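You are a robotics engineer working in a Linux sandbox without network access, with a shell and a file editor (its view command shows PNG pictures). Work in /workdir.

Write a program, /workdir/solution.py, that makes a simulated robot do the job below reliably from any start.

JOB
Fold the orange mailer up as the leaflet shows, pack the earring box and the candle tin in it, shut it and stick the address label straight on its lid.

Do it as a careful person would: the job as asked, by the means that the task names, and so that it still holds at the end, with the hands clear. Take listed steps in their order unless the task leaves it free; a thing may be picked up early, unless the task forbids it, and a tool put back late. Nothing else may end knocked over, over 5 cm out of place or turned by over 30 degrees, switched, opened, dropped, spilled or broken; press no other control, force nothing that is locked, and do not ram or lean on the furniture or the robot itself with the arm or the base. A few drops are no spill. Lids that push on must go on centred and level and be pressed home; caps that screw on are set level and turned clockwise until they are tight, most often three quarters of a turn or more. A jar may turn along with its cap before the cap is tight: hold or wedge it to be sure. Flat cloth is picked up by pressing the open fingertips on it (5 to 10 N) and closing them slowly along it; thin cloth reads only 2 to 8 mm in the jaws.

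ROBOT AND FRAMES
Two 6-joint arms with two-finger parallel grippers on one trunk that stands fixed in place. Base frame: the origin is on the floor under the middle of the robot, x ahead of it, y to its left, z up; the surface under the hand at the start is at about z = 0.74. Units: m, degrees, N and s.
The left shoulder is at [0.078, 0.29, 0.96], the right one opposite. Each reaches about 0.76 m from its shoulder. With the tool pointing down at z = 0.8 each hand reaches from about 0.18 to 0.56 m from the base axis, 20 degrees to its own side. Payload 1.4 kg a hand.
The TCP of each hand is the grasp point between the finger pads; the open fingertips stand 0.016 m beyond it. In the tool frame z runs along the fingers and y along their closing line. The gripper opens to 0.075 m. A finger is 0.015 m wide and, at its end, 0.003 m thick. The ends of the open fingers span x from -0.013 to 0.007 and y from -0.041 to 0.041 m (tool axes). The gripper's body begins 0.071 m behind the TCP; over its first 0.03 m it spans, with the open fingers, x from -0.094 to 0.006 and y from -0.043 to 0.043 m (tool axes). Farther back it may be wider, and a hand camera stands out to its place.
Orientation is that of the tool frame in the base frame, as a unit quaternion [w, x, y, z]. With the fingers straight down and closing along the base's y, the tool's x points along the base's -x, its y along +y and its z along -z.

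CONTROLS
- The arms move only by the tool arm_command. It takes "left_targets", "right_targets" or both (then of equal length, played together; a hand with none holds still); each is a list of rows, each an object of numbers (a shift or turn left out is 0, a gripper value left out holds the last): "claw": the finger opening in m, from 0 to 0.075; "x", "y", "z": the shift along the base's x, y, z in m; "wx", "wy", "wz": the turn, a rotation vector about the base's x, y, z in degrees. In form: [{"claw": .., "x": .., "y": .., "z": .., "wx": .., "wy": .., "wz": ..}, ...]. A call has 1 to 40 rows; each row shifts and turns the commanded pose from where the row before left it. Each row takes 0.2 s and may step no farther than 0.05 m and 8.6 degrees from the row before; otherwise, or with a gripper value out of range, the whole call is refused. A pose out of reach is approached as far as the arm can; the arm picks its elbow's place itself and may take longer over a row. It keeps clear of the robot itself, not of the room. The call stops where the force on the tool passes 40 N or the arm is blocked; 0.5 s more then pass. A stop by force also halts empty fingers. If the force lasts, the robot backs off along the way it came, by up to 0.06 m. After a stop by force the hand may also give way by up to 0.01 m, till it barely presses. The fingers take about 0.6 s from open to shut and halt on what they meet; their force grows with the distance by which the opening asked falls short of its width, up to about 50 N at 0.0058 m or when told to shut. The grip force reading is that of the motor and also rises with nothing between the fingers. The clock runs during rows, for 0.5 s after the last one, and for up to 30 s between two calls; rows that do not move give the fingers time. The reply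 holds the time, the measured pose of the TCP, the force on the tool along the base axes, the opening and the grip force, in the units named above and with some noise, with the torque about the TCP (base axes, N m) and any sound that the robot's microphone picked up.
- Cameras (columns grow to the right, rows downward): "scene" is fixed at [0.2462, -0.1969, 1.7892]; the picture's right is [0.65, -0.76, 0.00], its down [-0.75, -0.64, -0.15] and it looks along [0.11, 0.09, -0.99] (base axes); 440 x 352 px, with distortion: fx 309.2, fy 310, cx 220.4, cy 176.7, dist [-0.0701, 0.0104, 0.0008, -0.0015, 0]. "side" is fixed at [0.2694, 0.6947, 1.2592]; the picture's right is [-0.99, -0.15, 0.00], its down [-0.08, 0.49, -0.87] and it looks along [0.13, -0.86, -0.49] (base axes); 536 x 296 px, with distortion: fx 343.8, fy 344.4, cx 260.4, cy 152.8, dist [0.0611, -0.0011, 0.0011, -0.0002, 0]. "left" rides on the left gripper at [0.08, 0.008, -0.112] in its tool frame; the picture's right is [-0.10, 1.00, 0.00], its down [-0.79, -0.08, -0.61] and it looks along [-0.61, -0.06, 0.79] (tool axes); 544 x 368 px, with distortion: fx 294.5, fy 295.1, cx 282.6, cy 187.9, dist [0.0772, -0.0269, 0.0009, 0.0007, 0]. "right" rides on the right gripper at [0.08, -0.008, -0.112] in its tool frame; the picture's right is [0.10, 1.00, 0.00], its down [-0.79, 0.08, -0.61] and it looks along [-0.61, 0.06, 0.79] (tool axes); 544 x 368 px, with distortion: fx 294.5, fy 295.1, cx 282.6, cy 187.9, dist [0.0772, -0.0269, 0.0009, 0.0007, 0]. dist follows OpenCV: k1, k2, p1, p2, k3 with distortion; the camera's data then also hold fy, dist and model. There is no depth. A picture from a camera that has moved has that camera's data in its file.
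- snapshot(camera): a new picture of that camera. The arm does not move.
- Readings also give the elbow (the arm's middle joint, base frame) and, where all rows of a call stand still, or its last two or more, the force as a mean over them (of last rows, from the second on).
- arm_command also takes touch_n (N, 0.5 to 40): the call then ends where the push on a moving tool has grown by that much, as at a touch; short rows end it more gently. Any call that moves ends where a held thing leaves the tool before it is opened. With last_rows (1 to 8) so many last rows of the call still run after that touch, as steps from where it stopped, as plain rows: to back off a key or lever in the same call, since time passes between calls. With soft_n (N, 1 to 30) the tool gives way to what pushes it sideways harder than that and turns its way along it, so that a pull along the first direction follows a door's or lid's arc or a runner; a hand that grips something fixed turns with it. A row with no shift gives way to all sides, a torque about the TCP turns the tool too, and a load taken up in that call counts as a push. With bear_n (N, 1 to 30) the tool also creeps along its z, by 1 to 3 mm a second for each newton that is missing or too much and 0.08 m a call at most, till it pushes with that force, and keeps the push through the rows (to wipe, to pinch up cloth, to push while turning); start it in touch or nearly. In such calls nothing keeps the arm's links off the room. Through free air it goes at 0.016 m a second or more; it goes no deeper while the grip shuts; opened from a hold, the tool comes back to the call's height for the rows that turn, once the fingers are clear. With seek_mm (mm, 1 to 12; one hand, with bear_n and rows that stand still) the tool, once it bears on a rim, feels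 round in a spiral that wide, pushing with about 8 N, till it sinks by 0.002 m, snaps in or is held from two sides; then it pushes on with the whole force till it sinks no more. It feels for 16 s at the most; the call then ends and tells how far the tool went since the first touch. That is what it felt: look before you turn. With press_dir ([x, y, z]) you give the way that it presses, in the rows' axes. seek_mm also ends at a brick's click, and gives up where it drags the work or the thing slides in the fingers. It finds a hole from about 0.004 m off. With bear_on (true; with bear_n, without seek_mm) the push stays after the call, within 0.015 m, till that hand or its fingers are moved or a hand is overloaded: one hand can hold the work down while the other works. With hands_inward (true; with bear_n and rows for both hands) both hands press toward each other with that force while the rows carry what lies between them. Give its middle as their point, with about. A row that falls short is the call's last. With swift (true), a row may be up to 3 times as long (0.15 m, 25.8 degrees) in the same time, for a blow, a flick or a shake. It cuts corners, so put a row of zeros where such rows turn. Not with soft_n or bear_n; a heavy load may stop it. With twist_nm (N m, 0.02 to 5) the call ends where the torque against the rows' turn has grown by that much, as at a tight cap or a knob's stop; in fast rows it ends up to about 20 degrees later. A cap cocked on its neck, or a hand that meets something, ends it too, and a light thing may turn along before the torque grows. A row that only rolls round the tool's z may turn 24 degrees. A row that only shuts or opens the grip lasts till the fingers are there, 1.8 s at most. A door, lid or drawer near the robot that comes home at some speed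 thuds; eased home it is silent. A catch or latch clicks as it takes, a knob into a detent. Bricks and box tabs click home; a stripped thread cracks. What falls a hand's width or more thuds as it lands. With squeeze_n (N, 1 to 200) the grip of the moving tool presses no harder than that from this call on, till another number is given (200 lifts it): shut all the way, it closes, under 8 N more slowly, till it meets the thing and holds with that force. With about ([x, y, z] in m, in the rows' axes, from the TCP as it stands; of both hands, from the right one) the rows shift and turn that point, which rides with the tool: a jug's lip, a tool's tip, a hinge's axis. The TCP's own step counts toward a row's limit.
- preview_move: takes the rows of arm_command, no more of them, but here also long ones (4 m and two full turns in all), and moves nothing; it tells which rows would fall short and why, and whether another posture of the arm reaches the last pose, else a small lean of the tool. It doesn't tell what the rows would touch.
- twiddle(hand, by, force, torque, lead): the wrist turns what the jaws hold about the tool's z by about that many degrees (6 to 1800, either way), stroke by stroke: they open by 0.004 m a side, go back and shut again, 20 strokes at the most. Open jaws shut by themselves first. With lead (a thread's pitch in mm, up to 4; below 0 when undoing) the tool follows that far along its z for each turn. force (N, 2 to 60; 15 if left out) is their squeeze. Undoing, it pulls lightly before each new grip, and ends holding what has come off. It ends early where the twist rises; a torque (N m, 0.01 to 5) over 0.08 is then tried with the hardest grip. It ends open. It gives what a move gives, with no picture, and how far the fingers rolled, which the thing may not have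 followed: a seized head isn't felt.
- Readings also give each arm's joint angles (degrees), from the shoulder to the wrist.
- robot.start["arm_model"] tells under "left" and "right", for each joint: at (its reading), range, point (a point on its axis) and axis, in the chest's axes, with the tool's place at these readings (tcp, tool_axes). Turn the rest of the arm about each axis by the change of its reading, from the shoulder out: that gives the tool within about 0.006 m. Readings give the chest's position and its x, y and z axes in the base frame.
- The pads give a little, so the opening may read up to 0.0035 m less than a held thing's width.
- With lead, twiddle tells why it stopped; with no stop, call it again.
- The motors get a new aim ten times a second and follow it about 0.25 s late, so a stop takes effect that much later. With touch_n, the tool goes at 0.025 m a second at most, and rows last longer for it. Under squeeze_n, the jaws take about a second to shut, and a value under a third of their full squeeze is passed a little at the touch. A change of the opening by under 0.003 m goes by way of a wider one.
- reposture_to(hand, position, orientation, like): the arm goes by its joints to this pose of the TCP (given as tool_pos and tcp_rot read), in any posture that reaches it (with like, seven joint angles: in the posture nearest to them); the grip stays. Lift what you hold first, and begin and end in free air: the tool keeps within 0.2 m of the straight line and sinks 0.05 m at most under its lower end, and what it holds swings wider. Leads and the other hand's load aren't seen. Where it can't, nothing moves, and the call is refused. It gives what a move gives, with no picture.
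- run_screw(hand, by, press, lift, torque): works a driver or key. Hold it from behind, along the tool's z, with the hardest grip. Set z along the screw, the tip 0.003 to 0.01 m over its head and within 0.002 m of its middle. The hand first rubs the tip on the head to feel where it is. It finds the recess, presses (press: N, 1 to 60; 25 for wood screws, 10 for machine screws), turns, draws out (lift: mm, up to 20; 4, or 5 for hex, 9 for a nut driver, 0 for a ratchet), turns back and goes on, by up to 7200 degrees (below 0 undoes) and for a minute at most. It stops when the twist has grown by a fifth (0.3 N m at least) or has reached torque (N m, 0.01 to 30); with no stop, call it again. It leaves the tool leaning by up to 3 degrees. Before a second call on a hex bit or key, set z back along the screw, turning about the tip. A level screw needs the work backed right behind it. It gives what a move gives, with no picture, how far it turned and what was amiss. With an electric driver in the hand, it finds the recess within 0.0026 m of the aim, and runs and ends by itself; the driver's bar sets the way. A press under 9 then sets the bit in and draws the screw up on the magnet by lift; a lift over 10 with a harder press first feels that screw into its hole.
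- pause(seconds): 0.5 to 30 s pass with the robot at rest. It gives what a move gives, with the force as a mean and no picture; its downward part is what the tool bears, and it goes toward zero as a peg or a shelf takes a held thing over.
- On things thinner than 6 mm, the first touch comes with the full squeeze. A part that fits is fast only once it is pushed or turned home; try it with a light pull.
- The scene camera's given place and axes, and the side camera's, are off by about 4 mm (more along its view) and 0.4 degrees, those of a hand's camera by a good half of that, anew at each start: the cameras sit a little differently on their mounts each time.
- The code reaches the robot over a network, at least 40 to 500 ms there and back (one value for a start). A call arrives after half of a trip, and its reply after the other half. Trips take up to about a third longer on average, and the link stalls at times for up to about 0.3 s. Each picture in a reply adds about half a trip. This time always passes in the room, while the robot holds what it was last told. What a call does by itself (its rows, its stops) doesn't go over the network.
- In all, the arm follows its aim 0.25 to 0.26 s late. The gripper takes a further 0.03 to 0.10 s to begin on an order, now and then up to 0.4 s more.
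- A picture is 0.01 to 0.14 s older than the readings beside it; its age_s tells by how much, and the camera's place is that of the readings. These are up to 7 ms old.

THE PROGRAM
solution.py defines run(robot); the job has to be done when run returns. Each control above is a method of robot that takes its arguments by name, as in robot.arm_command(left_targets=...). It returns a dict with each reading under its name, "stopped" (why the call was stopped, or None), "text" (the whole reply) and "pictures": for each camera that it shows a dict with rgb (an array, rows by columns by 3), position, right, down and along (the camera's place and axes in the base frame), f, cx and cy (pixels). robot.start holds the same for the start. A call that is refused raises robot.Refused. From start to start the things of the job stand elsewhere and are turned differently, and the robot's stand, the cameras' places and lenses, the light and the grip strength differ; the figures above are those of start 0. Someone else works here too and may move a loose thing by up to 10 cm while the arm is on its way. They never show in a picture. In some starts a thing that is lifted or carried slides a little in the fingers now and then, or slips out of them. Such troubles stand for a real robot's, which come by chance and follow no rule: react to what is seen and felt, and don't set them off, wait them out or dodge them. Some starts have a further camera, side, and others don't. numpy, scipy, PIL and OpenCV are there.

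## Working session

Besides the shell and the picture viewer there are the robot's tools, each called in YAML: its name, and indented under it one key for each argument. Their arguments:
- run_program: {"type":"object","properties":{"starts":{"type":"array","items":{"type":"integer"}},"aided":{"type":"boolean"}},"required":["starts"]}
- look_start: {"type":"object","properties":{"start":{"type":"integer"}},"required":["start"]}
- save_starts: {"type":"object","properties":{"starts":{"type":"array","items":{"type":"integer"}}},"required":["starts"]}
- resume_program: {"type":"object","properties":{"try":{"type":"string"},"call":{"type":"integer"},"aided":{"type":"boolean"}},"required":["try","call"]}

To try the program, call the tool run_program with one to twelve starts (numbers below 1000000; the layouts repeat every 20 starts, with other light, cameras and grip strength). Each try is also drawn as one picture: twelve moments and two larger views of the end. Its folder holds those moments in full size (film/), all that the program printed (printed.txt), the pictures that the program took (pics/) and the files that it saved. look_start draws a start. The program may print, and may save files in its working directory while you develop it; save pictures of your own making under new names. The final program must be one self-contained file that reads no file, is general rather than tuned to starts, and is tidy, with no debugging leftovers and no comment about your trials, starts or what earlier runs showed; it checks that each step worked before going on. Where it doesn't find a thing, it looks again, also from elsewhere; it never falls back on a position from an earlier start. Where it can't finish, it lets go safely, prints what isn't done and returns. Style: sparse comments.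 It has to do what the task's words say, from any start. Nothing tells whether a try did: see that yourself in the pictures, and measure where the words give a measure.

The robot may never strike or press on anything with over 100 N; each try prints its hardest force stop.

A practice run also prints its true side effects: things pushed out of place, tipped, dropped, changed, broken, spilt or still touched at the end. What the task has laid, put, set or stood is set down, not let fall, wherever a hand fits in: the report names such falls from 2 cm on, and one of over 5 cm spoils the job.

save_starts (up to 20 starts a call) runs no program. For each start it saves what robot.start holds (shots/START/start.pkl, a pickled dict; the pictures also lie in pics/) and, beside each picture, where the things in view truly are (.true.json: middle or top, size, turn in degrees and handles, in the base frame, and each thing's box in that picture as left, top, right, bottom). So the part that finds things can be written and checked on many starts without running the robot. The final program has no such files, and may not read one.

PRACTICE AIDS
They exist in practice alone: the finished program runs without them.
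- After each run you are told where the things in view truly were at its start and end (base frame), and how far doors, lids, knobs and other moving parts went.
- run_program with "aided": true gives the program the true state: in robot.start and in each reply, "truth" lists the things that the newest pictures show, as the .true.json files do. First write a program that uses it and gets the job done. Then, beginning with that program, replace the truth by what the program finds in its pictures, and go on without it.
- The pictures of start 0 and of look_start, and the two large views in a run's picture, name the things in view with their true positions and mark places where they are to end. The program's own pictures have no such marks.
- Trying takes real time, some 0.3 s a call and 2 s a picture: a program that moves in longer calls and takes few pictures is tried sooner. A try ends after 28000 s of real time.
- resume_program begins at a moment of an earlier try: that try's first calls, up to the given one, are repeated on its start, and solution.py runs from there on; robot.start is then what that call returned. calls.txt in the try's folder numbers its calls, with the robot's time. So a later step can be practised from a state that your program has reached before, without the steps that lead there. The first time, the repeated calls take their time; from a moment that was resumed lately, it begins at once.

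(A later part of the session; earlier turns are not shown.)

```bash
cd /workdir; ls; wc -l src/*.py; ls runs | tail -20
```

```text
dev
pics
runs
shots
solution.py
src
start0
v
    59 src/card.py
   486 src/core.py
   326 src/hands.py
   305 src/plan.py
   576 src/task.py
   455 src/vision.py
  2207 total
064_start7
064_start8
065_start6
066_start10
066_start11
066_start12
066_start13
066_start17
066_start9
067_start17
068_start17
069_start17
070_start17
071_start17
072_start14
072_start15
072_start16
072_start18
072_start19
072_start3
```

resume_program:
  try: "072_start19"
  call: 464
  aided: true

```text
start 19: the program ran to its end; ended at 1187 s after 172 calls; force stops 0; side effects: none; picture: runs/073_start19/film.png
truly, at the start (base frame, m): orange mailer middle [0.467, 0.064, 0.741], turned 93.0 degrees; earring box middle [0.345, 0.287, 0.748], turned -114.0 degrees; orange mailer inside top [0.463, 0.064, 0.743], turned 93.0 degrees; candle tin middle [0.44, 0.401, 0.748], turned -119.0 degrees; address label middle [0.467, -0.214, 0.815], turned -97.0 degrees; orange mailer left lid wing middle [0.312, -0.037, 0.741], turned to 0.0 degrees (shut 90.0, open 0.0); orange mailer right lid wing middle [0.303, 0.149, 0.741], turned to 0.0 degrees (shut 90.0, open 0.0); orange mailer tuck flap middle [0.233, 0.053, 0.741], turned to -0.0 degrees (shut 90.0, open 0.0); orange mailer lid middle [0.308, 0.056, 0.741], turned to -0.0 degrees (shut 90.0, open 0.0); orange mailer left back ear middle [0.393, -0.042, 0.741], turned to 0.0 degrees (shut 90.0, open 0.0); orange mailer right back ear middle [0.383, 0.163, 0.741], turned to 0.0 degrees (shut 90.0, open 0.0); orange mailer right inner wall middle [0.459, 0.24, 0.741], turned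 to -0.0 degrees (shut 90.0, open 0.0); orange mailer back wall middle [0.387, 0.06, 0.741], turned to -0.0 degrees (shut 90.0, open 0.0); orange mailer right wall top middle [0.46, 0.209, 0.741], turned to -0.0 degrees (shut 90.0, open 0.0); orange mailer right outer wall middle [0.462, 0.177, 0.741], turned to -0.0 degrees (shut 90.0, open 0.0); orange mailer left outer wall middle [0.473, -0.048, 0.741], turned to -0.0 degrees (shut 90.0, open 0.0)
truly, at the end (base frame, m): orange mailer middle [0.413, 0.022, 0.741], turned -79.0 degrees; earring box middle [0.417, -0.008, 0.751], turned -168.0 degrees; orange mailer inside top [0.417, 0.023, 0.743], turned -79.0 degrees; candle tin middle [0.403, 0.052, 0.751], turned -123.0 degrees; address label middle [0.418, 0.012, 0.799], turned -79.0 degrees; orange mailer left wall top middle [0.397, 0.101, 0.799], turned to 93.2 degrees (shut 90.0, open 0.0); orange mailer left front ear middle [0.368, 0.095, 0.77], turned to 89.4 degrees (shut 90.0, open 0.0); orange mailer left outer wall middle [0.396, 0.104, 0.771], turned to 89.5 degrees (shut 90.0, open 0.0); orange mailer left inner wall middle [0.398, 0.097, 0.771], turned to 86.1 degrees (shut 90.0, open 0.0); orange mailer left lid wing middle [0.4, 0.091, 0.776], turned to 96.3 degrees (shut 90.0, open 0.0); orange mailer left back ear middle [0.425, 0.107, 0.769], turned to 89.5 degrees (shut 90.0, open 0.0); orange mailer right front ear middle [0.4, -0.062, 0.77], turned to 89.4 degrees (shut 90.0, open 0.0); orange mailer front wall middle [0.362, 0.012, 0.77], turned to 88.9 degrees (shut 90.0, open 0.0); orange mailer tuck flap middle [0.365, 0.013, 0.769], turned to 88.2 degrees (shut 90.0, open 0.0); orange mailer right wall top middle [0.429, -0.056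, 0.799], turned to 93.1 degrees (shut 90.0, open 0.0); orange mailer lid middle [0.413, 0.022, 0.797], turned to 91.3 degrees (shut 90.0, open 0.0)
truly, parts that move: orange mailer left lid wing turns from 90 (shut) to 0 (open) degrees: 0 at the start, -0.2 to 161.4 on the way, 96.3 at the end; orange mailer right lid wing turns from 90 (shut) to 0 (open) degrees: 0 at the start, 0 to 170.1 on the way, 101.8 at the end; orange mailer tuck flap turns from 90 (shut) to 0 (open) degrees: -0 at the start, -0.1 to 127.5 on the way, 88.2 at the end; orange mailer lid turns from 90 (shut) to 0 (open) degrees: -0 at the start, -9.1 to 93.9 on the way, 91.3 at the end; orange mailer left back ear turns from 90 (shut) to 0 (open) degrees: 0 at the start, -6 to 145.2 on the way, 89.5 at the end; orange mailer right back ear turns from 90 (shut) to 0 (open) degrees: 0 at the start, -0.8 to 151.8 on the way, 89.5 at the end; orange mailer right inner wall turns from 90 (shut) to 0 (open) degrees: -0 at the start, -0.9 to 110 on the way, 86.1 at the end; orange mailer back wall turns from 90 (shut) to 0 (open) degrees: -0 at the start, -0 to 139 on the way, 91.3 at the end
gap left 7.5 9.75 [-280.   -3.  166.]
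near [ 1.  1.  0. -2.] 0.76949275
label [10.  2.  0.] -1.9499999999999886 0.9706533
gap left 7.5 9.75 [-279.   -1.  166.]
reached the end
```

View /workdir/runs/073_start19/film.png

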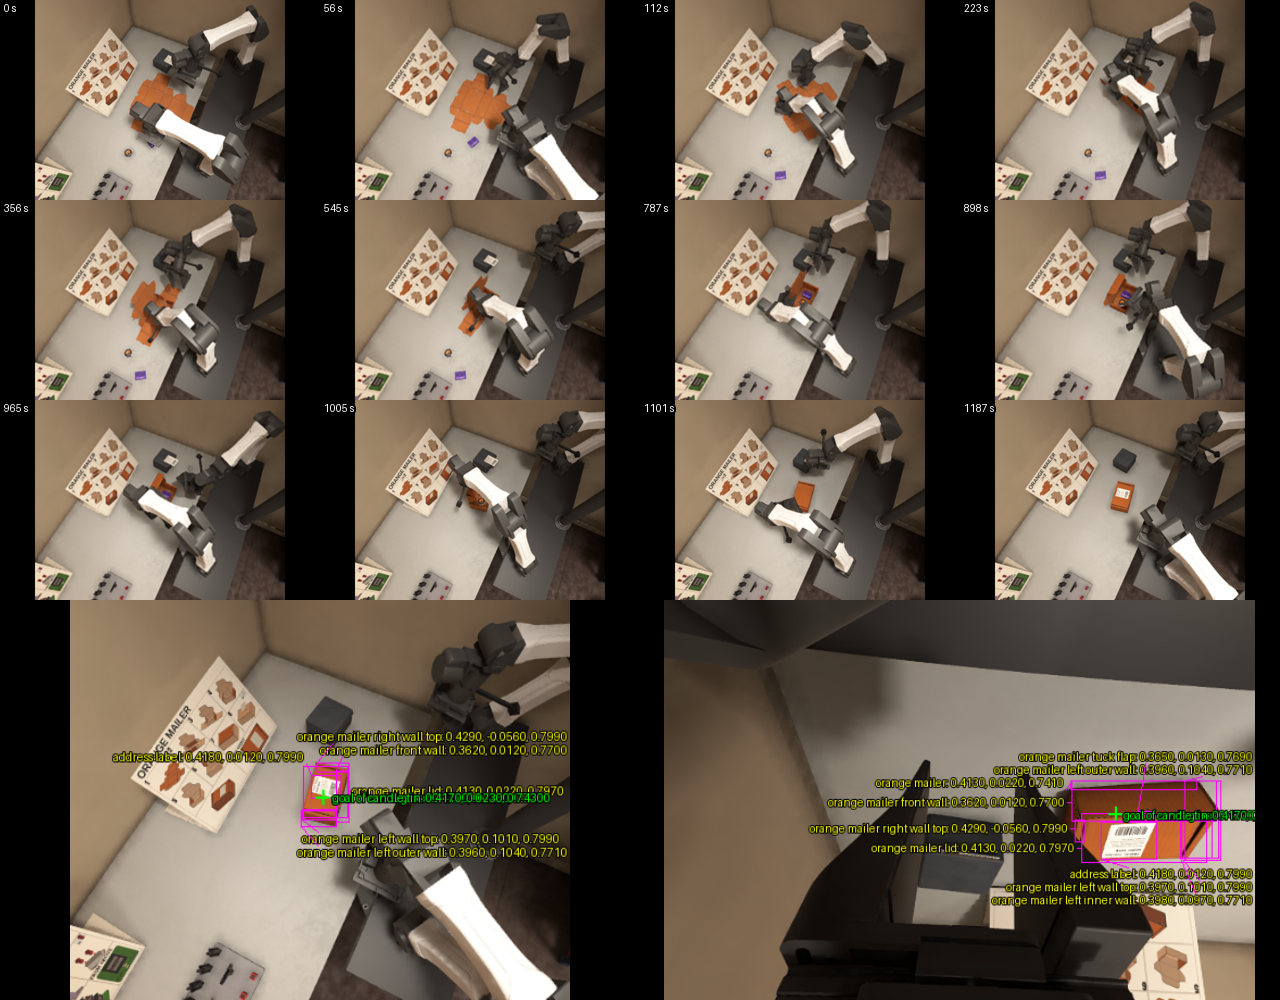

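```bash
cd /workdir; cat src/task.py
```

```text
from plan import *

# ---------------------------------------------------------------- the job

SIDEWAYS, FACING = ((1, 0), (-1, 180)), -90
LABEL_X = 12
ASIDE = Way((215, -5, 52), tilt(0, 0, 40), 2, 1)


def flat(dip, camera, skew):
    """Jaws in a plane that dips toward +y, the camera to the left (+1) or right, the fingers skewed within the plane."""
    x = np.array([-camera, 0, 0.0])
    return rx(-dip) @ rz(skew) @ np.c_[x, np.cross(EYE[1], x), EYE[1]]


class Job(Planner):

    # ------------------------------------------------ back and front walls

    def press_down(self, pin, force):
        self.do(other=[pin.but(speed=30), pin.but(force=force, speed=60)])

    def lift_base(self):
        """Tips the base up about the back crease while the other hand holds the back wall down."""
        def arc(angle, radius, roll, claw, along=0, across=0, speed=150):
            y, z = polar(radius, angle)
            force = polar(along, -angle) + polar(across * min(1, angle / 15), 90 - angle)
            return Way((30, 51.5 - y, z), tilt(-90, 0, roll), claw, -1, (0, *force), speed)

        pin, edge = Way((-20, 98, 3), tilt(-90, 0, -48), 2), arc(0, 172, 6, 72)
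        under = arc(2, 178, 33, 62)
        lying = self.state['back'] < 5
        self.go(edge.by(z=50) if lying else under.by(z=70), pin.by(z=45))
        self.confirm()
        self.do([edge.by(z=9) if lying else under.by(z=20)], [pin.by(z=10)], settle=True)
        self.confirm()
        self.press_down(pin, (0, -4, -27))
        if lying:
            # the fingertip carries the edge up by friction, far enough to leave a gap under it
            self.do([edge.but(speed=30), edge.but(force=(0, 0, -3), speed=30), edge.by(y=13, force=(0, 0, -3), speed=40),
                     edge.by(y=13, force=(0, 4, -3), speed=60)])
            self.do([arc(0.5, 159, 6, 72, 5, 2.5, 40)] + [arc(a, 159, 6 - a / 6, 72, 12, 2.5, 60) for a in (2, 5, 10, 15, 20, 28, 36)])
            self.do([arc(33, 159, 3, 72), arc(28, 188, 6, 72), arc(11, 188, 33, 62)])
        self.do([under.but(speed=100), arc(4, 138, 33, 62, 4, 2, 60)])
        self.do([arc(a, 139, 33, 48, np.interp(a, (15, 60), (3, 0)), 2.7, 100) for a in range(15, 110, 13)],
                [pin.but(force=(0, -2, -18))])
        self.expect(back=106)
        self.do([arc(a, 139, 33, 48) for a in (90, 75, 60, 44)] + [arc(44, 139, 33, 48).back(65)])
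        self.do(other=[pin.but(speed=100), pin.by(y=40, z=55)])
        self.expect(back=50)

    def crease_back(self):
        """Bends the back crease as far as it goes and keeps it there, so that it stays nearly square."""
        def arc(angle, push=0, speed=150):
            y, z = polar(135, angle)
            return Way((20, 51.5 - y, z + 5), tilt(-90, 0, 40), 2, 0, (0, *polar(push, 90 - angle)), speed)

        pin, start = Way((0, 245, 3), tilt(-90, 0, -25), 2), self.state['back']
        self.go(arc(start - 16).back(70), pin.by(z=45))
        self.confirm()
        self.do([arc(start - 16)], [pin.by(z=10)])
        self.confirm()
        self.press_down(pin, (0, 0, -15))
        self.do([arc(a, 2) for a in np.linspace(start, 142, 6)] + [arc(150, 2.5, 80)])
        self.wait(30)
        self.do([arc(a, 0, 200) for a in np.linspace(140, 64, 6)] + [arc(64).back(70)])
        self.do(other=[pin.but(speed=100), pin.by(y=15, z=60)])
        self.expect(back=82)

    def fold_front(self):
        """Pinches the raised front wall and rolls it over while laying the base back on the table."""
        def grip(tip, bend, claw=0, depth=16, force=(0, 0), speed=70):
            R, t = fold({'front': bend}, *tipped(tip))['front']
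            return Way(R @ (32, -51.5 - depth, 1.5) + t, R @ rz(-18) @ tilt(-90, 0, 90), claw, 0, (0, *force), speed)

        start = self.state['back'] * self.state['on_back'], self.state['front']
        self.go(grip(*start, 40, 85))
        self.confirm()
        self.do([grip(*start, 40, speed=80)], settle=True)
        self.do([grip(*start)], hold=3)
        self.pinched(self.roles()[0], 'front wall')
        self.expect(on_back=False, back=66, front=60)
        self.do([grip(a, b, force=polar(3.6 * (a < 60), -90 - a) + polar(4 * (20 < a < 60), -a))
                 for a, b in ((70, 2), (55, 7), (35, 33), (15, 73)) if a < start[0]] + [grip(0, 106, force=(0, -6.6))])
        self.wait(5)
        self.do([grip(0, 70, force=(0, -1), speed=100)])
        self.do([grip(0, 70, 50)], hold=3)
        self.do([grip(0, 70, 50, 95, speed=120)])

    # ------------------------------------------------ ears and side walls

    def hold_front(self, pitch=24):
        hold, over = self.take_front(-1, pitch)
        self.do(other=[hold.but(force=(0, 0, -14))])
        self.confirm(self.roles()[0])
        return hold, over

    def fold_ears(self):
        """Pushes one side's two ears well past square, so that they spring back to it."""
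        def back(e, push=0):
            x, y = polar(35, -e) + polar(7, 90 - e)
            R = lean(*[np.interp(e, (-15, 45, 90, 125, 155), v)
                       for v in ((0, -20, -40, -55, -60), (42, 42, 35, 30, 25), (0, -15, -20, -25, -30))])
            return Way((80 + x, 51.5 + y, 14), R, 2, 0, (*polar(push, -90 - e), 0), 80)

        def front(e, push=0):
            x, y = polar(35, e) + polar(7, e - 90)
            return Way((80 + x, -51.5 + y, 14), lean(-60, 30, np.interp(e, (0, 90, 155), (-15, -5, 0))), 2, 0,
                       (*polar(push, 90 + e), 0), 80)

        hold, sweep = self.hold_front(), (10, 45, 70, 90, 110, 125, 140, 155)
        self.go(back(-15).but(tip=(152, 80, 34)))
        self.do([back(-15).but(tip=(135, 74, 16), speed=100), back(-15)], settle=True)
        self.do([back(e, 3.2) for e in sweep])
        self.wait(3)
        self.do([back(120), back(80), back(55), back(55).but(tip=(140, 0, 37), speed=150)]
                + [front(-15).but(tip=tip, speed=150) for tip in ((155, -75, 37), (125, -75, 16))] + [front(-15)])
        self.do([front(e, 3.2) for e in sweep])
        self.wait(3)
        self.do([front(120), front(80), front(55), front(55).but(tip=(145, -15, 37), speed=150), front(55).but(tip=(160, -15, 70), speed=150)])
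        self.expect(back_ear_=88, front_ear_=90, back=min(self.state['back'], 66))
        self.leave_front(*hold)

    def inner_way(self, wall, curl, force, claw, pitch=50, roll=15, y=34, speed=60):
        """A fingertip pushing on the side flap's inner wall."""
        R, t = fold({'outer+': wall, 'top+': curl / 2, 'inner+': curl / 2})['inner+']
        return Way(R @ (188, y, -1.5) + t + (0, 0, 2), tilt(0, pitch, roll), claw, 1, force * R[:, 2], speed)

    def bend_side(self, hold):
        """Raises the front of the mailer to get a finger under the side flap, and gives the flap a first bend."""
        def chord(angle, length, along, across):
            (x, z), (fx, fz) = polar(length, angle), polar(-along, angle) + polar(across, angle + 90)
            return Way((83.2 + x, -30, z - 10), tilt(0, 0, 24), 2, 1, (fx, 0, fz), 50)

        edge, push = Way((216, -30, 5), tilt(0, 0, 24), 2, 1, speed=60), self.inner_way
        self.go(edge.by(z=28))
        self.do([edge.by(z=9), edge], [hold.but(speed=100), hold.by(z=27)])
        self.do([edge.by(x=-12, z=-1, force=(-3, 0, 0), speed=50)])
        self.do([chord(10, 120, 4, 1), chord(14, 119, 4.5, 1.5)], [hold, hold.but(force=(0, 0, -14))])
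        self.do([chord(25, 118, 4, 2), chord(38, 117, 3, 2.4), push(50, 20, 2.5, 2, 15, 22, -20), push(70, 20, 2.5, 2, 30, 15, -5)])
        self.do([push(50, 10, 0, 2, 15, 22, -5, 150), push(25, 0, 0, 2, 0, 30, -5, 150), ASIDE])
        self.expect(outer_=38, top_=3, inner_=3)

    def right_back(self):
        """Pushes the back wall upright, or else its ear would prop the side wall's top."""
        lid = ASIDE.but(finger=0)
        self.do([lid.but(tip=tip) for tip in ((205, 90, 82), (160, 125, 92))]
                + [lid.but(tip=tip, speed=100) for tip in ((108, 118, 92), (108, 75, 102))]
                + [lid.but(tip=(108, 56, 102), force=(0, -1, 0), speed=60)])
        self.wait(2)
        self.do([lid.but(tip=(108, 80, 102), speed=60), lid.but(tip=(165, 85, 97)), lid.but(tip=(215, 70, 72)), ASIDE])
        self.expect(back=81)

    def roll_side(self):
        """Rolls a side flap over the ears and presses its tab into the slot."""
        def prop(wall, force, pitch, roll, speed=60):
            x, z = polar(42, wall) + polar(2, wall - 90)
            fx, fz = polar(force, wall + 90)
            return Way((83.2 + x, 34, z), tilt(0, pitch, roll), 66, -1, (fx, 0, fz), speed)

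        def astride(x, z, roll, claw, force=0, speed=50):
            return Way((x, 37, z), tilt(0, 52, roll), claw, 0, (0, 0, -force), speed)

        hold, push = self.hold_front(), self.inner_way
        before = self.state
        if self.angle('outer_') < 15 and self.angle('top_') + self.angle('inner_') < 50:
            self.bend_side(hold[0])
        else:
            self.go(ASIDE)
        if self.state['back'] < 86:
            self.right_back()
        self.look(self.roles()[0], before=before, loose=('outer_', 'top_', 'inner_'))
        if self.angle('outer_') < 15:
            raise Trouble('the side flap has not come up')
        if self.angle('top_') + self.angle('inner_') > 50:
            self.do([prop(35, 0, 30, 48, 150).by(x=50), prop(35, 0, 30, 48), prop(60, 2, 36, 44), prop(90, 3.5, 45, 36)])
        else:
            self.do([push(25, 0, 0, 2, 35, 30, speed=150), push(50, 10, 1, 2, 42, 22, speed=100), push(70, 20, 2.5, 20),
                     push(80, 22, 3, 40), push(90, 26, 3.5, 56), push(90, 65, 4, 56), push(90, 95, 4, 56)])
        self.text = ''
        self.do([push(90, 115, 3, 56), astride(43, 32, 10, 50).but(finger=1, force=(0, 0, -3))])
        self.do([astride(62, 31, 6, 38, 1.5), astride(68, 30, 4, 27), astride(77, 27, 1, 15)])
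        # the gripper's body presses the wall's top while the jaws bring the tab over its slot
        press = partial(astride, 79, 14, 0, speed=40)
        self.do([press(15, 7)], contact=HEEL)
        for claw in (9, 8.4, 7.8, 7):
            self.do([press(claw, 7)], hold=2, contact=HEEL)
            self.do([press(claw, 22)], hold=2, contact=HEEL, firm=True)
            self.do([press(13, 22)], hold=2, contact=HEEL, firm=True)
            if self.clicked():
                break
        self.do([press(13).by(z=3), press(32).by(z=3)], hold=1, contact=HEEL)
        self.do([Way((80, -20, 85), tilt(0, 35), 32, speed=120)])
        self.expect(outer_=90, top_=88, inner_=92, back=87)
        self.leave_front(*hold)
        self.clicked()

    def clicked(self):
        """Whether the side wall's tab has been heard to go home."""
        if self.tape is None and 'click' in self.text:
            self.locked.add(self.s)
        return self.tape is not None or self.s in self.locked

    def seat_side(self):
        """Presses a rolled wall's top, which drives its tab home."""
        top = Way((78, -8, 60), lean(-52, -3, -22), 2)
        self.park(self.roles()[1])
        self.go(top.by(z=40))
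        self.confirm()
        self.do([top.by(z=10, speed=80)], settle=True)
        self.text = ''
        self.do([top.but(speed=25), top.but(force=(0, 0, -22), speed=40)], hold=2)
        self.do([top.by(z=2, speed=80), top.by(6, -10, 40)])
        self.clicked()
        self.expect(top_=90, inner_=90)

    # ------------------------------------------------ goods

    def lowering(self, x):
        """The left or right hand's way down into the mailer."""
        return Way((x, 1, 7), tilt(0, 27), 56)

    def reach_in(self):
        for x in (-30, 30):
            self.do([self.lowering(x).by(y=-20, z=90), self.lowering(x)])

    def inside(self, pose):
        R, t = place(pose_of(self.state))
        local = (place(pose)[1] - t) @ R
        return local[0] if within(local, 130, 80) else None

    def pack(self, name):
        for _ in range(5):
            try:
                if self.grips_on(name, (25,))[0][0] < 2:
                    self.set_aside(name, np.zeros((0, 3)))
                hand = self.grips_on(name, (25,))[0][1]
                self.arrange([self.reach_in], [(-SIDE[hand], FACING)])
                grip = next(option[1:] for option in self.grips_on(name, (25,)) if option[1] == hand)
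                down = self.lowering(-np.copysign(30, sum(self.packed.values()) - 1)).moved(*place(pose_of(self.state)))
                over = down.but(claw=0).by(*rz(self.state['yaw']) @ (0, -14, 80))
                self.pick(name, *grip)
                self.fly({hand: over}, 12)
                self.play_ways({hand: [down.by(z=60, claw=0, speed=100)]})
                self.put(name, hand, down)
                self.inspect()
                self.seek(name, [self.view(hand)])
            except Trouble as trouble:
                self.recover(trouble)
                self.inspect()
                self.seek(name)
            x = self.inside(self.things[name])
            if x is not None:
                self.packed[name] = x
                del self.things[name]
                return
        raise Trouble(f'the {name} could not be packed')

    # ------------------------------------------------ lid

    def needed(self, way):
        """The force that a crease calls for, read from how far the fingertip lags behind this waypoint."""
        hand, push = self.roles()[0], norm(way.force)
        if self.tape is not None:
            return push
        arm, way = self.arms[hand], self.placed(hand, way)
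        missing = (way.tip - arm.tip()) @ way.force / push / arm.softness(arm.aim, way.force / push)
        return push + 0.7 * (missing + 0.2 * (push + missing))

    def fold_flap(self):
        """One hand holds the lid upright through its flat wing, the other cranks the tuck flap over."""
        def crank(e, push=0):
            R = lean(*[np.interp(e, (-20, 45, 90, 125, 155), v)
                       for v in ((-70, -70, -70, -60, -60), (60, 55, 45, 45, 45), (5, 0, -5, -25, -38))])
            return Way((25, *(polar(43, 90 + e) + polar(5, e) + (53, 162))), R, 2, 0, (0, *polar(push, 180 + e)), 70)

        (hand, holder), hold = self.roles(), Way((-42, 53, 120), tilt(90, -50), 0, speed=60)
        lid = hold.but(tip=(-42, 51.5 + 122 / np.tan(np.radians(self.state['back'] + self.state['lid'] / 2)), 120), claw=40)
        self.go(other=lid.back(105))
        self.confirm()
        self.do(other=[lid.back(30, speed=120), lid], settle=True)
        self.grips[holder] = pose_of(self.state)
        self.do(other=[lid.but(claw=0)], hold=3)
        self.pinched(holder, 'lid')
        self.do(other=[hold])
        self.expect(back=89, lid=0)
        self.confirm(hand)
        self.go(crank(-20).but(tip=(110, 85, 240)))
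        self.do([crank(-16)], settle=True)
        push = 8.5
        for e in (0, 12, 30, 48, 66, 84, 102, 120, 136):
            way = crank(e, push)
            self.do([way], [hold.but(force=way.force * [0, -1, 0], speed=70)])
            push = np.clip(self.needed(way), 6, 12) if e else push
< truncated lines 295-305 >
...lip(e - 8, -4, 62)
            x, y = polar(39, -e) + polar(np.interp(e - way, (0, 50, 95), (8, 6, 1)), 90 - e)
            y += np.interp(e, (0, 20, 80, 135), (rest, 47, 47, 58)) if push else rest
            return Way((72 + x, y, 112), lean(-way, *polar(55, -way)), 2, 0, (*polar(push, -90 - e), 0), 80)

        hold = self.hold_front(36)
        rest, start = 51.5 + 115 / np.tan(np.radians(self.state['back'] + self.state['lid'] / 2)), self.angle('wing_') - 22
        self.go(crank(start).by(28, 10, 14))
        self.do([crank(start)], settle=True)
        push = 5.5
        for e in (0, 20, 40, 60, 80, 100, 120, 140, 160):
            if e > start + 12:
                self.do([crank(e - 10, push * (e > 0)), crank(e, push)])
                push = np.clip(0.92 * self.needed(crank(e, push)), 4, 8) if e > start + 32 else push
        if self.s > 0:
            # this wing has to lean in far enough to prop the tuck flap while the lid is shut
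            self.do([crank(166, push + 1), crank(172, push + 2)])
        self.wait(15)
        self.do([crank(130), crank(100), crank(70), crank(70).but(tip=(135, -25, 130), speed=150)])
        self.expect(wing_=101 + 2 * self.s, back=85)
        self.leave_front(*hold)

    def shut_lid(self):
        """Swings the lid down with its corner in the V of the open fingers, which keeps the flap bent in."""
        def vee(angle, reach, claw, force=(0, 0), roll=0, speed=60):
            y, z = hinge + polar(100 - reach, 90 + angle) + polar(1.5, angle)
            return Way((15, y, z), rx(roll) @ tilt(90, 30), claw, -1, (0, *force), speed)

        hinge, start = (51.5, 1.5) + polar(57.8, self.state['back']), self.state['back'] + self.state['lid'] - 90
        corner = vee(start, 10, 26)
        self.park(self.roles()[1])
        self.go(corner.by(25, 25, 62))
        self.confirm()
        self.do([corner.by(y=6, z=32, speed=100), corner.by(y=5, z=14, speed=80)], settle=True)
        self.confirm()
        self.do([corner.by(y=2, force=(0, 0, -2), speed=40), vee(start, 16, 26, (0, -5))])
        swing = ((0, 20, (-3, -9), 0), (12, 26, (-2, -9), 0), (25, 26, (-1, -7), 0), (40, 26, (0, -5), 10),
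                 (52, 26, (0, -4), 22), (60, 26, (0, -3.7), 30), (68, 26, (0, -3.5), 36))
        self.do([vee(a, reach, 26, force, roll) for a, reach, force, roll in swing if a >= min(start, 68)])
        if self.tape is None and self.arms[self.roles()[0]].tip(-self.s)[2] > vee(68, 26, 26).tip[2] + 3:
            raise Trouble('the lid has not come down')
        self.expect(lid=180 - self.state['back'], flap=90, **{'wing+': 90, 'wing-': 90})
        self.do([vee(70, 26, 50, (0, -4), 25)], hold=1)
        self.do([vee(80, 26, 56, (0, -5), 5), vee(88, 26, 56, (0, -6), -10), vee(91, 26, 56, (0, -10), -15)])
        self.wait(10)
        self.do([vee(88, 26, 56, roll=-15), vee(88, 26, 56, roll=-15).but(tip=(15, -25, 120))])

    def square_up(self):
        """Squeezes front and back wall upright, so that the flap binds, and holds the lid down while its crease sets."""
        press, push = Way((-22, -15, 60), tilt(-90, 35), 2), Way((42, -56, 44), tilt(20, 42), 2)
        self.go(push.by(y=-35, z=22), press.by(x=-15, z=50))
        self.confirm()
        self.do([push.by(y=-18, speed=80)], [press.by(z=24, speed=80)], settle=True)
        self.press_down(press, (0, 0, -16))
        self.do([push.but(speed=25)])
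        self.do([push.by(y=2, force=(0, 6.5, 0), speed=30)], [press.by(y=-4, force=(0, -7.5, -16), speed=30)], hold=8)
        self.do([push.by(y=-6, speed=50), push.by(y=-35, z=22)], [press.by(y=-4, force=(0, -1, -14), speed=50)])
        self.wait(30)
        self.do(other=[press.by(y=-4, speed=60), press.by(y=-4, z=45, speed=100)])
        self.expect(front=89, back=90, lid=91, flap=88)

    def lid_gap(self):
        """How far the lid's front stands up over the walls, from the outline that a hand sees from low beside the mailer."""
        (R, t), gaps = place(pose_of(self.state)), []
        for hand in HANDS:
            if self.watch((300, 400), **{hand: (t + (0, 0, 60), R @ (SIDE[hand], 0, -0.3))}):
                view = self.view(hand)
                shut = dict(self.state, lid=181 - self.state['back'])
                axes, origin = place(pose_of(fit([view], shut, dict(x=8, y=8, yaw=4, front=3), (14, 9, 5, 3, 2))[0]))
                columns = np.array([[(72 * SIDE[hand], y, z) for z in np.arange(56, 100, 0.25)] for y in (-40, 40)])
                front, rear = np.cumprod(view.at(view.vote, view.project(columns @ axes.T + origin), 0) > 0, 1).sum(1) / 4
                print('gap', hand, front, rear, ((view.p - t) @ R).round())
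                if 3 < rear < 20:
                    gaps.append(front - rear)
                if gaps and gaps[-1] < 2:
                    break
        return min(gaps, default=100 * np.sin(np.radians(178 - self.state['back'] - self.state['lid'])))

    # ------------------------------------------------ label

    def label_grips(self):
        """The tool's axes that can take the label off the printer, the flattest first."""
        arm, options = self.arms['right'], []
        for grip in product((40, 48, 56), (-1, 1), range(-32, 33, 8)):
            ways = [Way(tip, flat(*grip), 22).moved(*place(self.things[LABEL])) for tip in ((0, -24, 76), (0, -70, 110))]
            joints, rooms = zip(*[arm.inverse(w.p, w.R, False) for w in ways])
            bodies = [arm.body(q, 22) for q in joints]
            margin = min(2 * min(rooms), *[min(gap(b, TRUNK_BOXES), self.room.gaps(b[0][22:], b[1][22:]).min()) + 6 for b in bodies])
            options.append((min(margin, 18) - 0.6 * abs(grip[0] - 48) - grip[1] - 0.2 * abs(grip[2]), grip))
        return [grip for _, grip in sorted(options, reverse=True)]

    def take_label(self, jaws):
        """Pinches the end that overhangs the printer's peel bar and draws the label off."""
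        def there(*ways):
            return {'right': [way.moved(rz(pose[2]), middle) for way in ways]}

        self.watch((200, 270), right=(place(self.things[LABEL])[1] + (0, 0, LABEL_HEIGHT), (0.15, 0, -1)))
        self.seek(LABEL, [self.view('right')])
        pose, grip = self.things[LABEL], Way((0, -25, 1), flat(*jaws), 22, speed=40)
        middle = np.r_[pose[:2], LABEL_HEIGHT]
        self.fly({'right': there(grip.by(y=-42, z=34))['right'][0]})
        self.play_ways(there(grip.by(y=-26, z=3, speed=80)), settle=True)
        view = self.view('right')
        pose, drop = hug(view, view.rgb[..., 0] / 90, block(56, 76, LABEL_HEIGHT), np.r_[pose, 0])
        print('near', pose - np.r_[self.things[LABEL], 0], drop)
        if drop < 0.4 or abs(pose[3]) > 7:
            raise Moved('the label is not in front of the fingers')
        middle = np.r_[pose[:2], LABEL_HEIGHT]
        middle += pose[3] / 100 * (middle - view.p)
        self.play_ways(there(grip.by(y=-18), grip), settle=True)
        self.play_ways(there(grip.by(y=2, z=5, claw=13, speed=20)), hold=1)
        self.play_ways(there(grip.by(y=2.5, z=6, claw=0)), hold=4, squeeze_n=6, firm=True)
        self.play_ways(there(*[grip.by(0, y, z, claw=0, speed=speed) for y, z, speed in (
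            (2, 6, 2), (-19, 9, 30), (-44, 25, 30), (-46, 60, 60))]), squeeze_n=200)
        self.arms['right'].load = dict(ahead=50, radius=40, width=0)

    def label_way(self, jaws, angle, radius=63, claw=0, speed=30):
        """The jaws on an arc about the place of the label's far end."""
        return Way((LABEL_X, *(polar(radius, 180 - angle) + (40, 60))), flat(*jaws), claw, speed=speed)

    def label_turn(self, jaws):
        """How far the label has turned in the jaws, as the left hand sees it over the lid; None if it is not there."""
        self.go(self.label_way(jaws, jaws[0]).by(x=-22, z=25))
        axes = rz(self.state['yaw']) @ rx(-jaws[0])
        plane = axes, self.arms['right'].tip() + 25 * axes[:, 1]
        if not self.watch((220, 300), left=(plane[1], (-0.1, -0.3, -1))):
            return 0
        self.confirm('left')
        view = self.view('left')
        pose, drop = max((hug(view, -view.orange / 0.15, block(56, 76, 0), np.array([0, 0, spin]), plane) for spin in (-16, 0, 16)), key=second)
        print('held', pose, drop)
        return pose[2] + wrap(heading(axes[:, 0]) - self.state['yaw']) if drop > 0.25 else None

    def lay_label(self, jaws):
        """Touches the label's far end to the lid and lays the rest down from there."""
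        arc = partial(self.label_way, jaws)
        thumb, dip = Way((LABEL_X - 5, 27, 60), tilt(-100, 38), 2), jaws[0]
        self.go(arc(dip).by(z=30), thumb.by(-85, 0, 55))
        self.confirm()
        self.do([arc(dip).by(z=12, speed=60)], settle=True)
        self.confirm()
        self.do([arc(dip - 2, speed=20)] + [arc(a, 62 + (a < 20)) for a in np.linspace(dip - 12, 6, 4)])
        self.do(other=[thumb.by(z=15, speed=80), thumb.but(speed=30), thumb.but(force=(0, 0, -6), speed=40)], hold=2)
        self.arms['right'].load = None
        self.do([arc(6, claw=12)], hold=3)
        self.do([arc(6, claw=12, speed=speed).by(*shift) for shift, speed in (((0, -20, -1), 20), ((0, -47, 6), 40), ((40, -57, 55), 100))])
        dabs = [thumb.but(tip=(LABEL_X + x, y, 60)) for x, y in ((0, 0), (0, -28), (-18, -28), (18, -28), (18, 28), (-18, 28))]
        self.do(other=[thumb.by(z=10, speed=80)] + [way for dab in dabs for way in (
            dab.by(z=8, speed=100), dab.but(force=(0, 0, -6), speed=50), dab.by(z=8, speed=80))] + [thumb.by(-45, -15, 50)])

    def stick_label(self):
        jaws, arm = self.label_grips()[0], self.arms['right']
        for _ in range(6):
            try:
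                if not arm.load:
                    self.arrange([partial(self.lay_label, jaws)], [(1, FACING)])
                    self.take_label(jaws)
                spin = self.label_turn(jaws)
                if spin is None:
                    raise Trouble('the label is not in the fingers')
                self.lay_label((*jaws[:2], jaws[2] - spin * (abs(spin) > 6)))
                break
            except Trouble as trouble:
                if isinstance(trouble, Moved) and arm.load:
                    print(trouble)
                else:
                    self.recover(trouble)
                self.inspect()
                if not arm.load and self.label_skew() is not None:
                    break
        skew = self.label_skew()
        if skew is None or abs(skew) > 8:
            raise Trouble('the label is not seen lying straight on the lid')

    def label_skew(self):
        """The label's turn on the lid; None if it is not seen there."""
        self.inspect()
        R, t = place(pose_of(self.state))
        expected = np.r_[(R @ (LABEL_X, 4, 0) + t)[:2], self.state['yaw']]
        pose, drop = max((hug(view, -view.orange / 0.15, block(56, 76, 60), expected) for view in map(self.view, HANDS)), key=second)
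        print('label', ((place(pose)[1] - t) @ R).round(), wrap(pose[2] - expected[2]), drop)
        return wrap(pose[2] - expected[2]) if drop > 0.45 else None

    # ------------------------------------------------ order of work

    def attempt(self, stage, plans, done, then=(), tries=4):
        """Carries out a stage until the pictures show that it has worked."""
        while tries > 0:
            if self.state['on_back'] and plans is not SIDEWAYS:
                self.raise_front()
            before, tries = None, tries - 1
            try:
                self.arrange([stage, *then], plans)
                before = self.state
                stage()
            except Trouble as trouble:
                self.recover(trouble)
                if isinstance(trouble, Moved):
                    tries += 0.6
                elif before:
                    self.state = posed(self.rehearse(self.s, stage, state=before)[1], pose_of(self.state))
            self.inspect(before)
            if before and done():
                return
        raise Trouble('the mailer has not taken the fold')

    def raise_back(self):
        self.attempt(self.lift_base, SIDEWAYS, lambda: self.state['back'] > 35, (self.crease_back, self.fold_front), 6)

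    def set_back(self):
        self.attempt(self.crease_back, SIDEWAYS, lambda: self.state['back'] > 75)

    def raise_front(self):
        self.attempt(self.fold_front, SIDEWAYS, lambda: self.state['front'] > 42 and not self.state['on_back'])

    def turn_ears(self, s):
        self.attempt(self.fold_ears, [(s, FACING)], lambda: min(self.angle('back_ear_'), self.angle('front_ear_')) > 62)

    def raise_side(self, s):
        self.attempt(self.roll_side, [(s, FACING)], lambda: s in self.locked or self.angle('outer_') > 80)

    def lock_side(self, s):
        self.attempt(self.seat_side, [(s, FACING)], lambda: s in self.locked)

    def bend_flap(self):
        self.attempt(self.fold_flap, [(1, FACING), (-1, FACING)], lambda: self.state['flap'] > 62)

    def bend_wing(self, s):
        bars = iter([99.5, 98] * (s > 0) + [85] * 9)
        self.attempt(self.fold_wing, [(s, FACING)], lambda: self.angle('wing_') > next(bars))

    def close(self):
        def then():
            side, self.s = self.s, 1
            self.square_up()
            self.lay_label(self.label_grips()[0])
            self.s = side

        self.attempt(self.shut_lid, [(-1, FACING), (1, FACING)], lambda: self.state['back'] + self.state['lid'] > 160, [then])

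    def square(self):
        self.attempt(self.square_up, [(1, FACING), (-1, FACING)], lambda: self.lid_gap() < 4)

    def keep_shut(self):
        if self.lid_gap() > 4:
            self.square()

    def chores(self):
        sides = (('right', 1), ('left', -1))
        return [('finding the things', self.survey), ('raising the back wall', self.raise_back),
                ('creasing the back wall', self.set_back), ('the front wall', self.raise_front),
                *[(f'the {name} ears', partial(self.turn_ears, s)) for name, s in sides],
                *[(f'the {name} side wall', partial(self.raise_side, s)) for name, s in sides],
                *[(f'locking the {name} side wall', partial(self.lock_side, s)) for name, s in sides],
                *[(f'packing the {name}', partial(self.pack, name)) for name in GOODS],
                ('the tuck flap', self.bend_flap), *[(f'the {name} lid wing', partial(self.bend_wing, s)) for name, s in sides],
                ('shutting the lid', self.close), ('pressing the lid home', self.square),
                ('the address label', self.stick_label), ('keeping the lid shut', self.keep_shut),
                ('clearing the hands', partial(self.park, *HANDS))]


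def run(robot):
    job = Job(robot)
    chores = job.chores()
    try:
        while chores:
            chores[0][1]()
            del chores[0]
        print('Done.')
    except Trouble as trouble:
        job.recover(trouble)
        print('Not done:', ', '.join(name for name, _ in chores))
```

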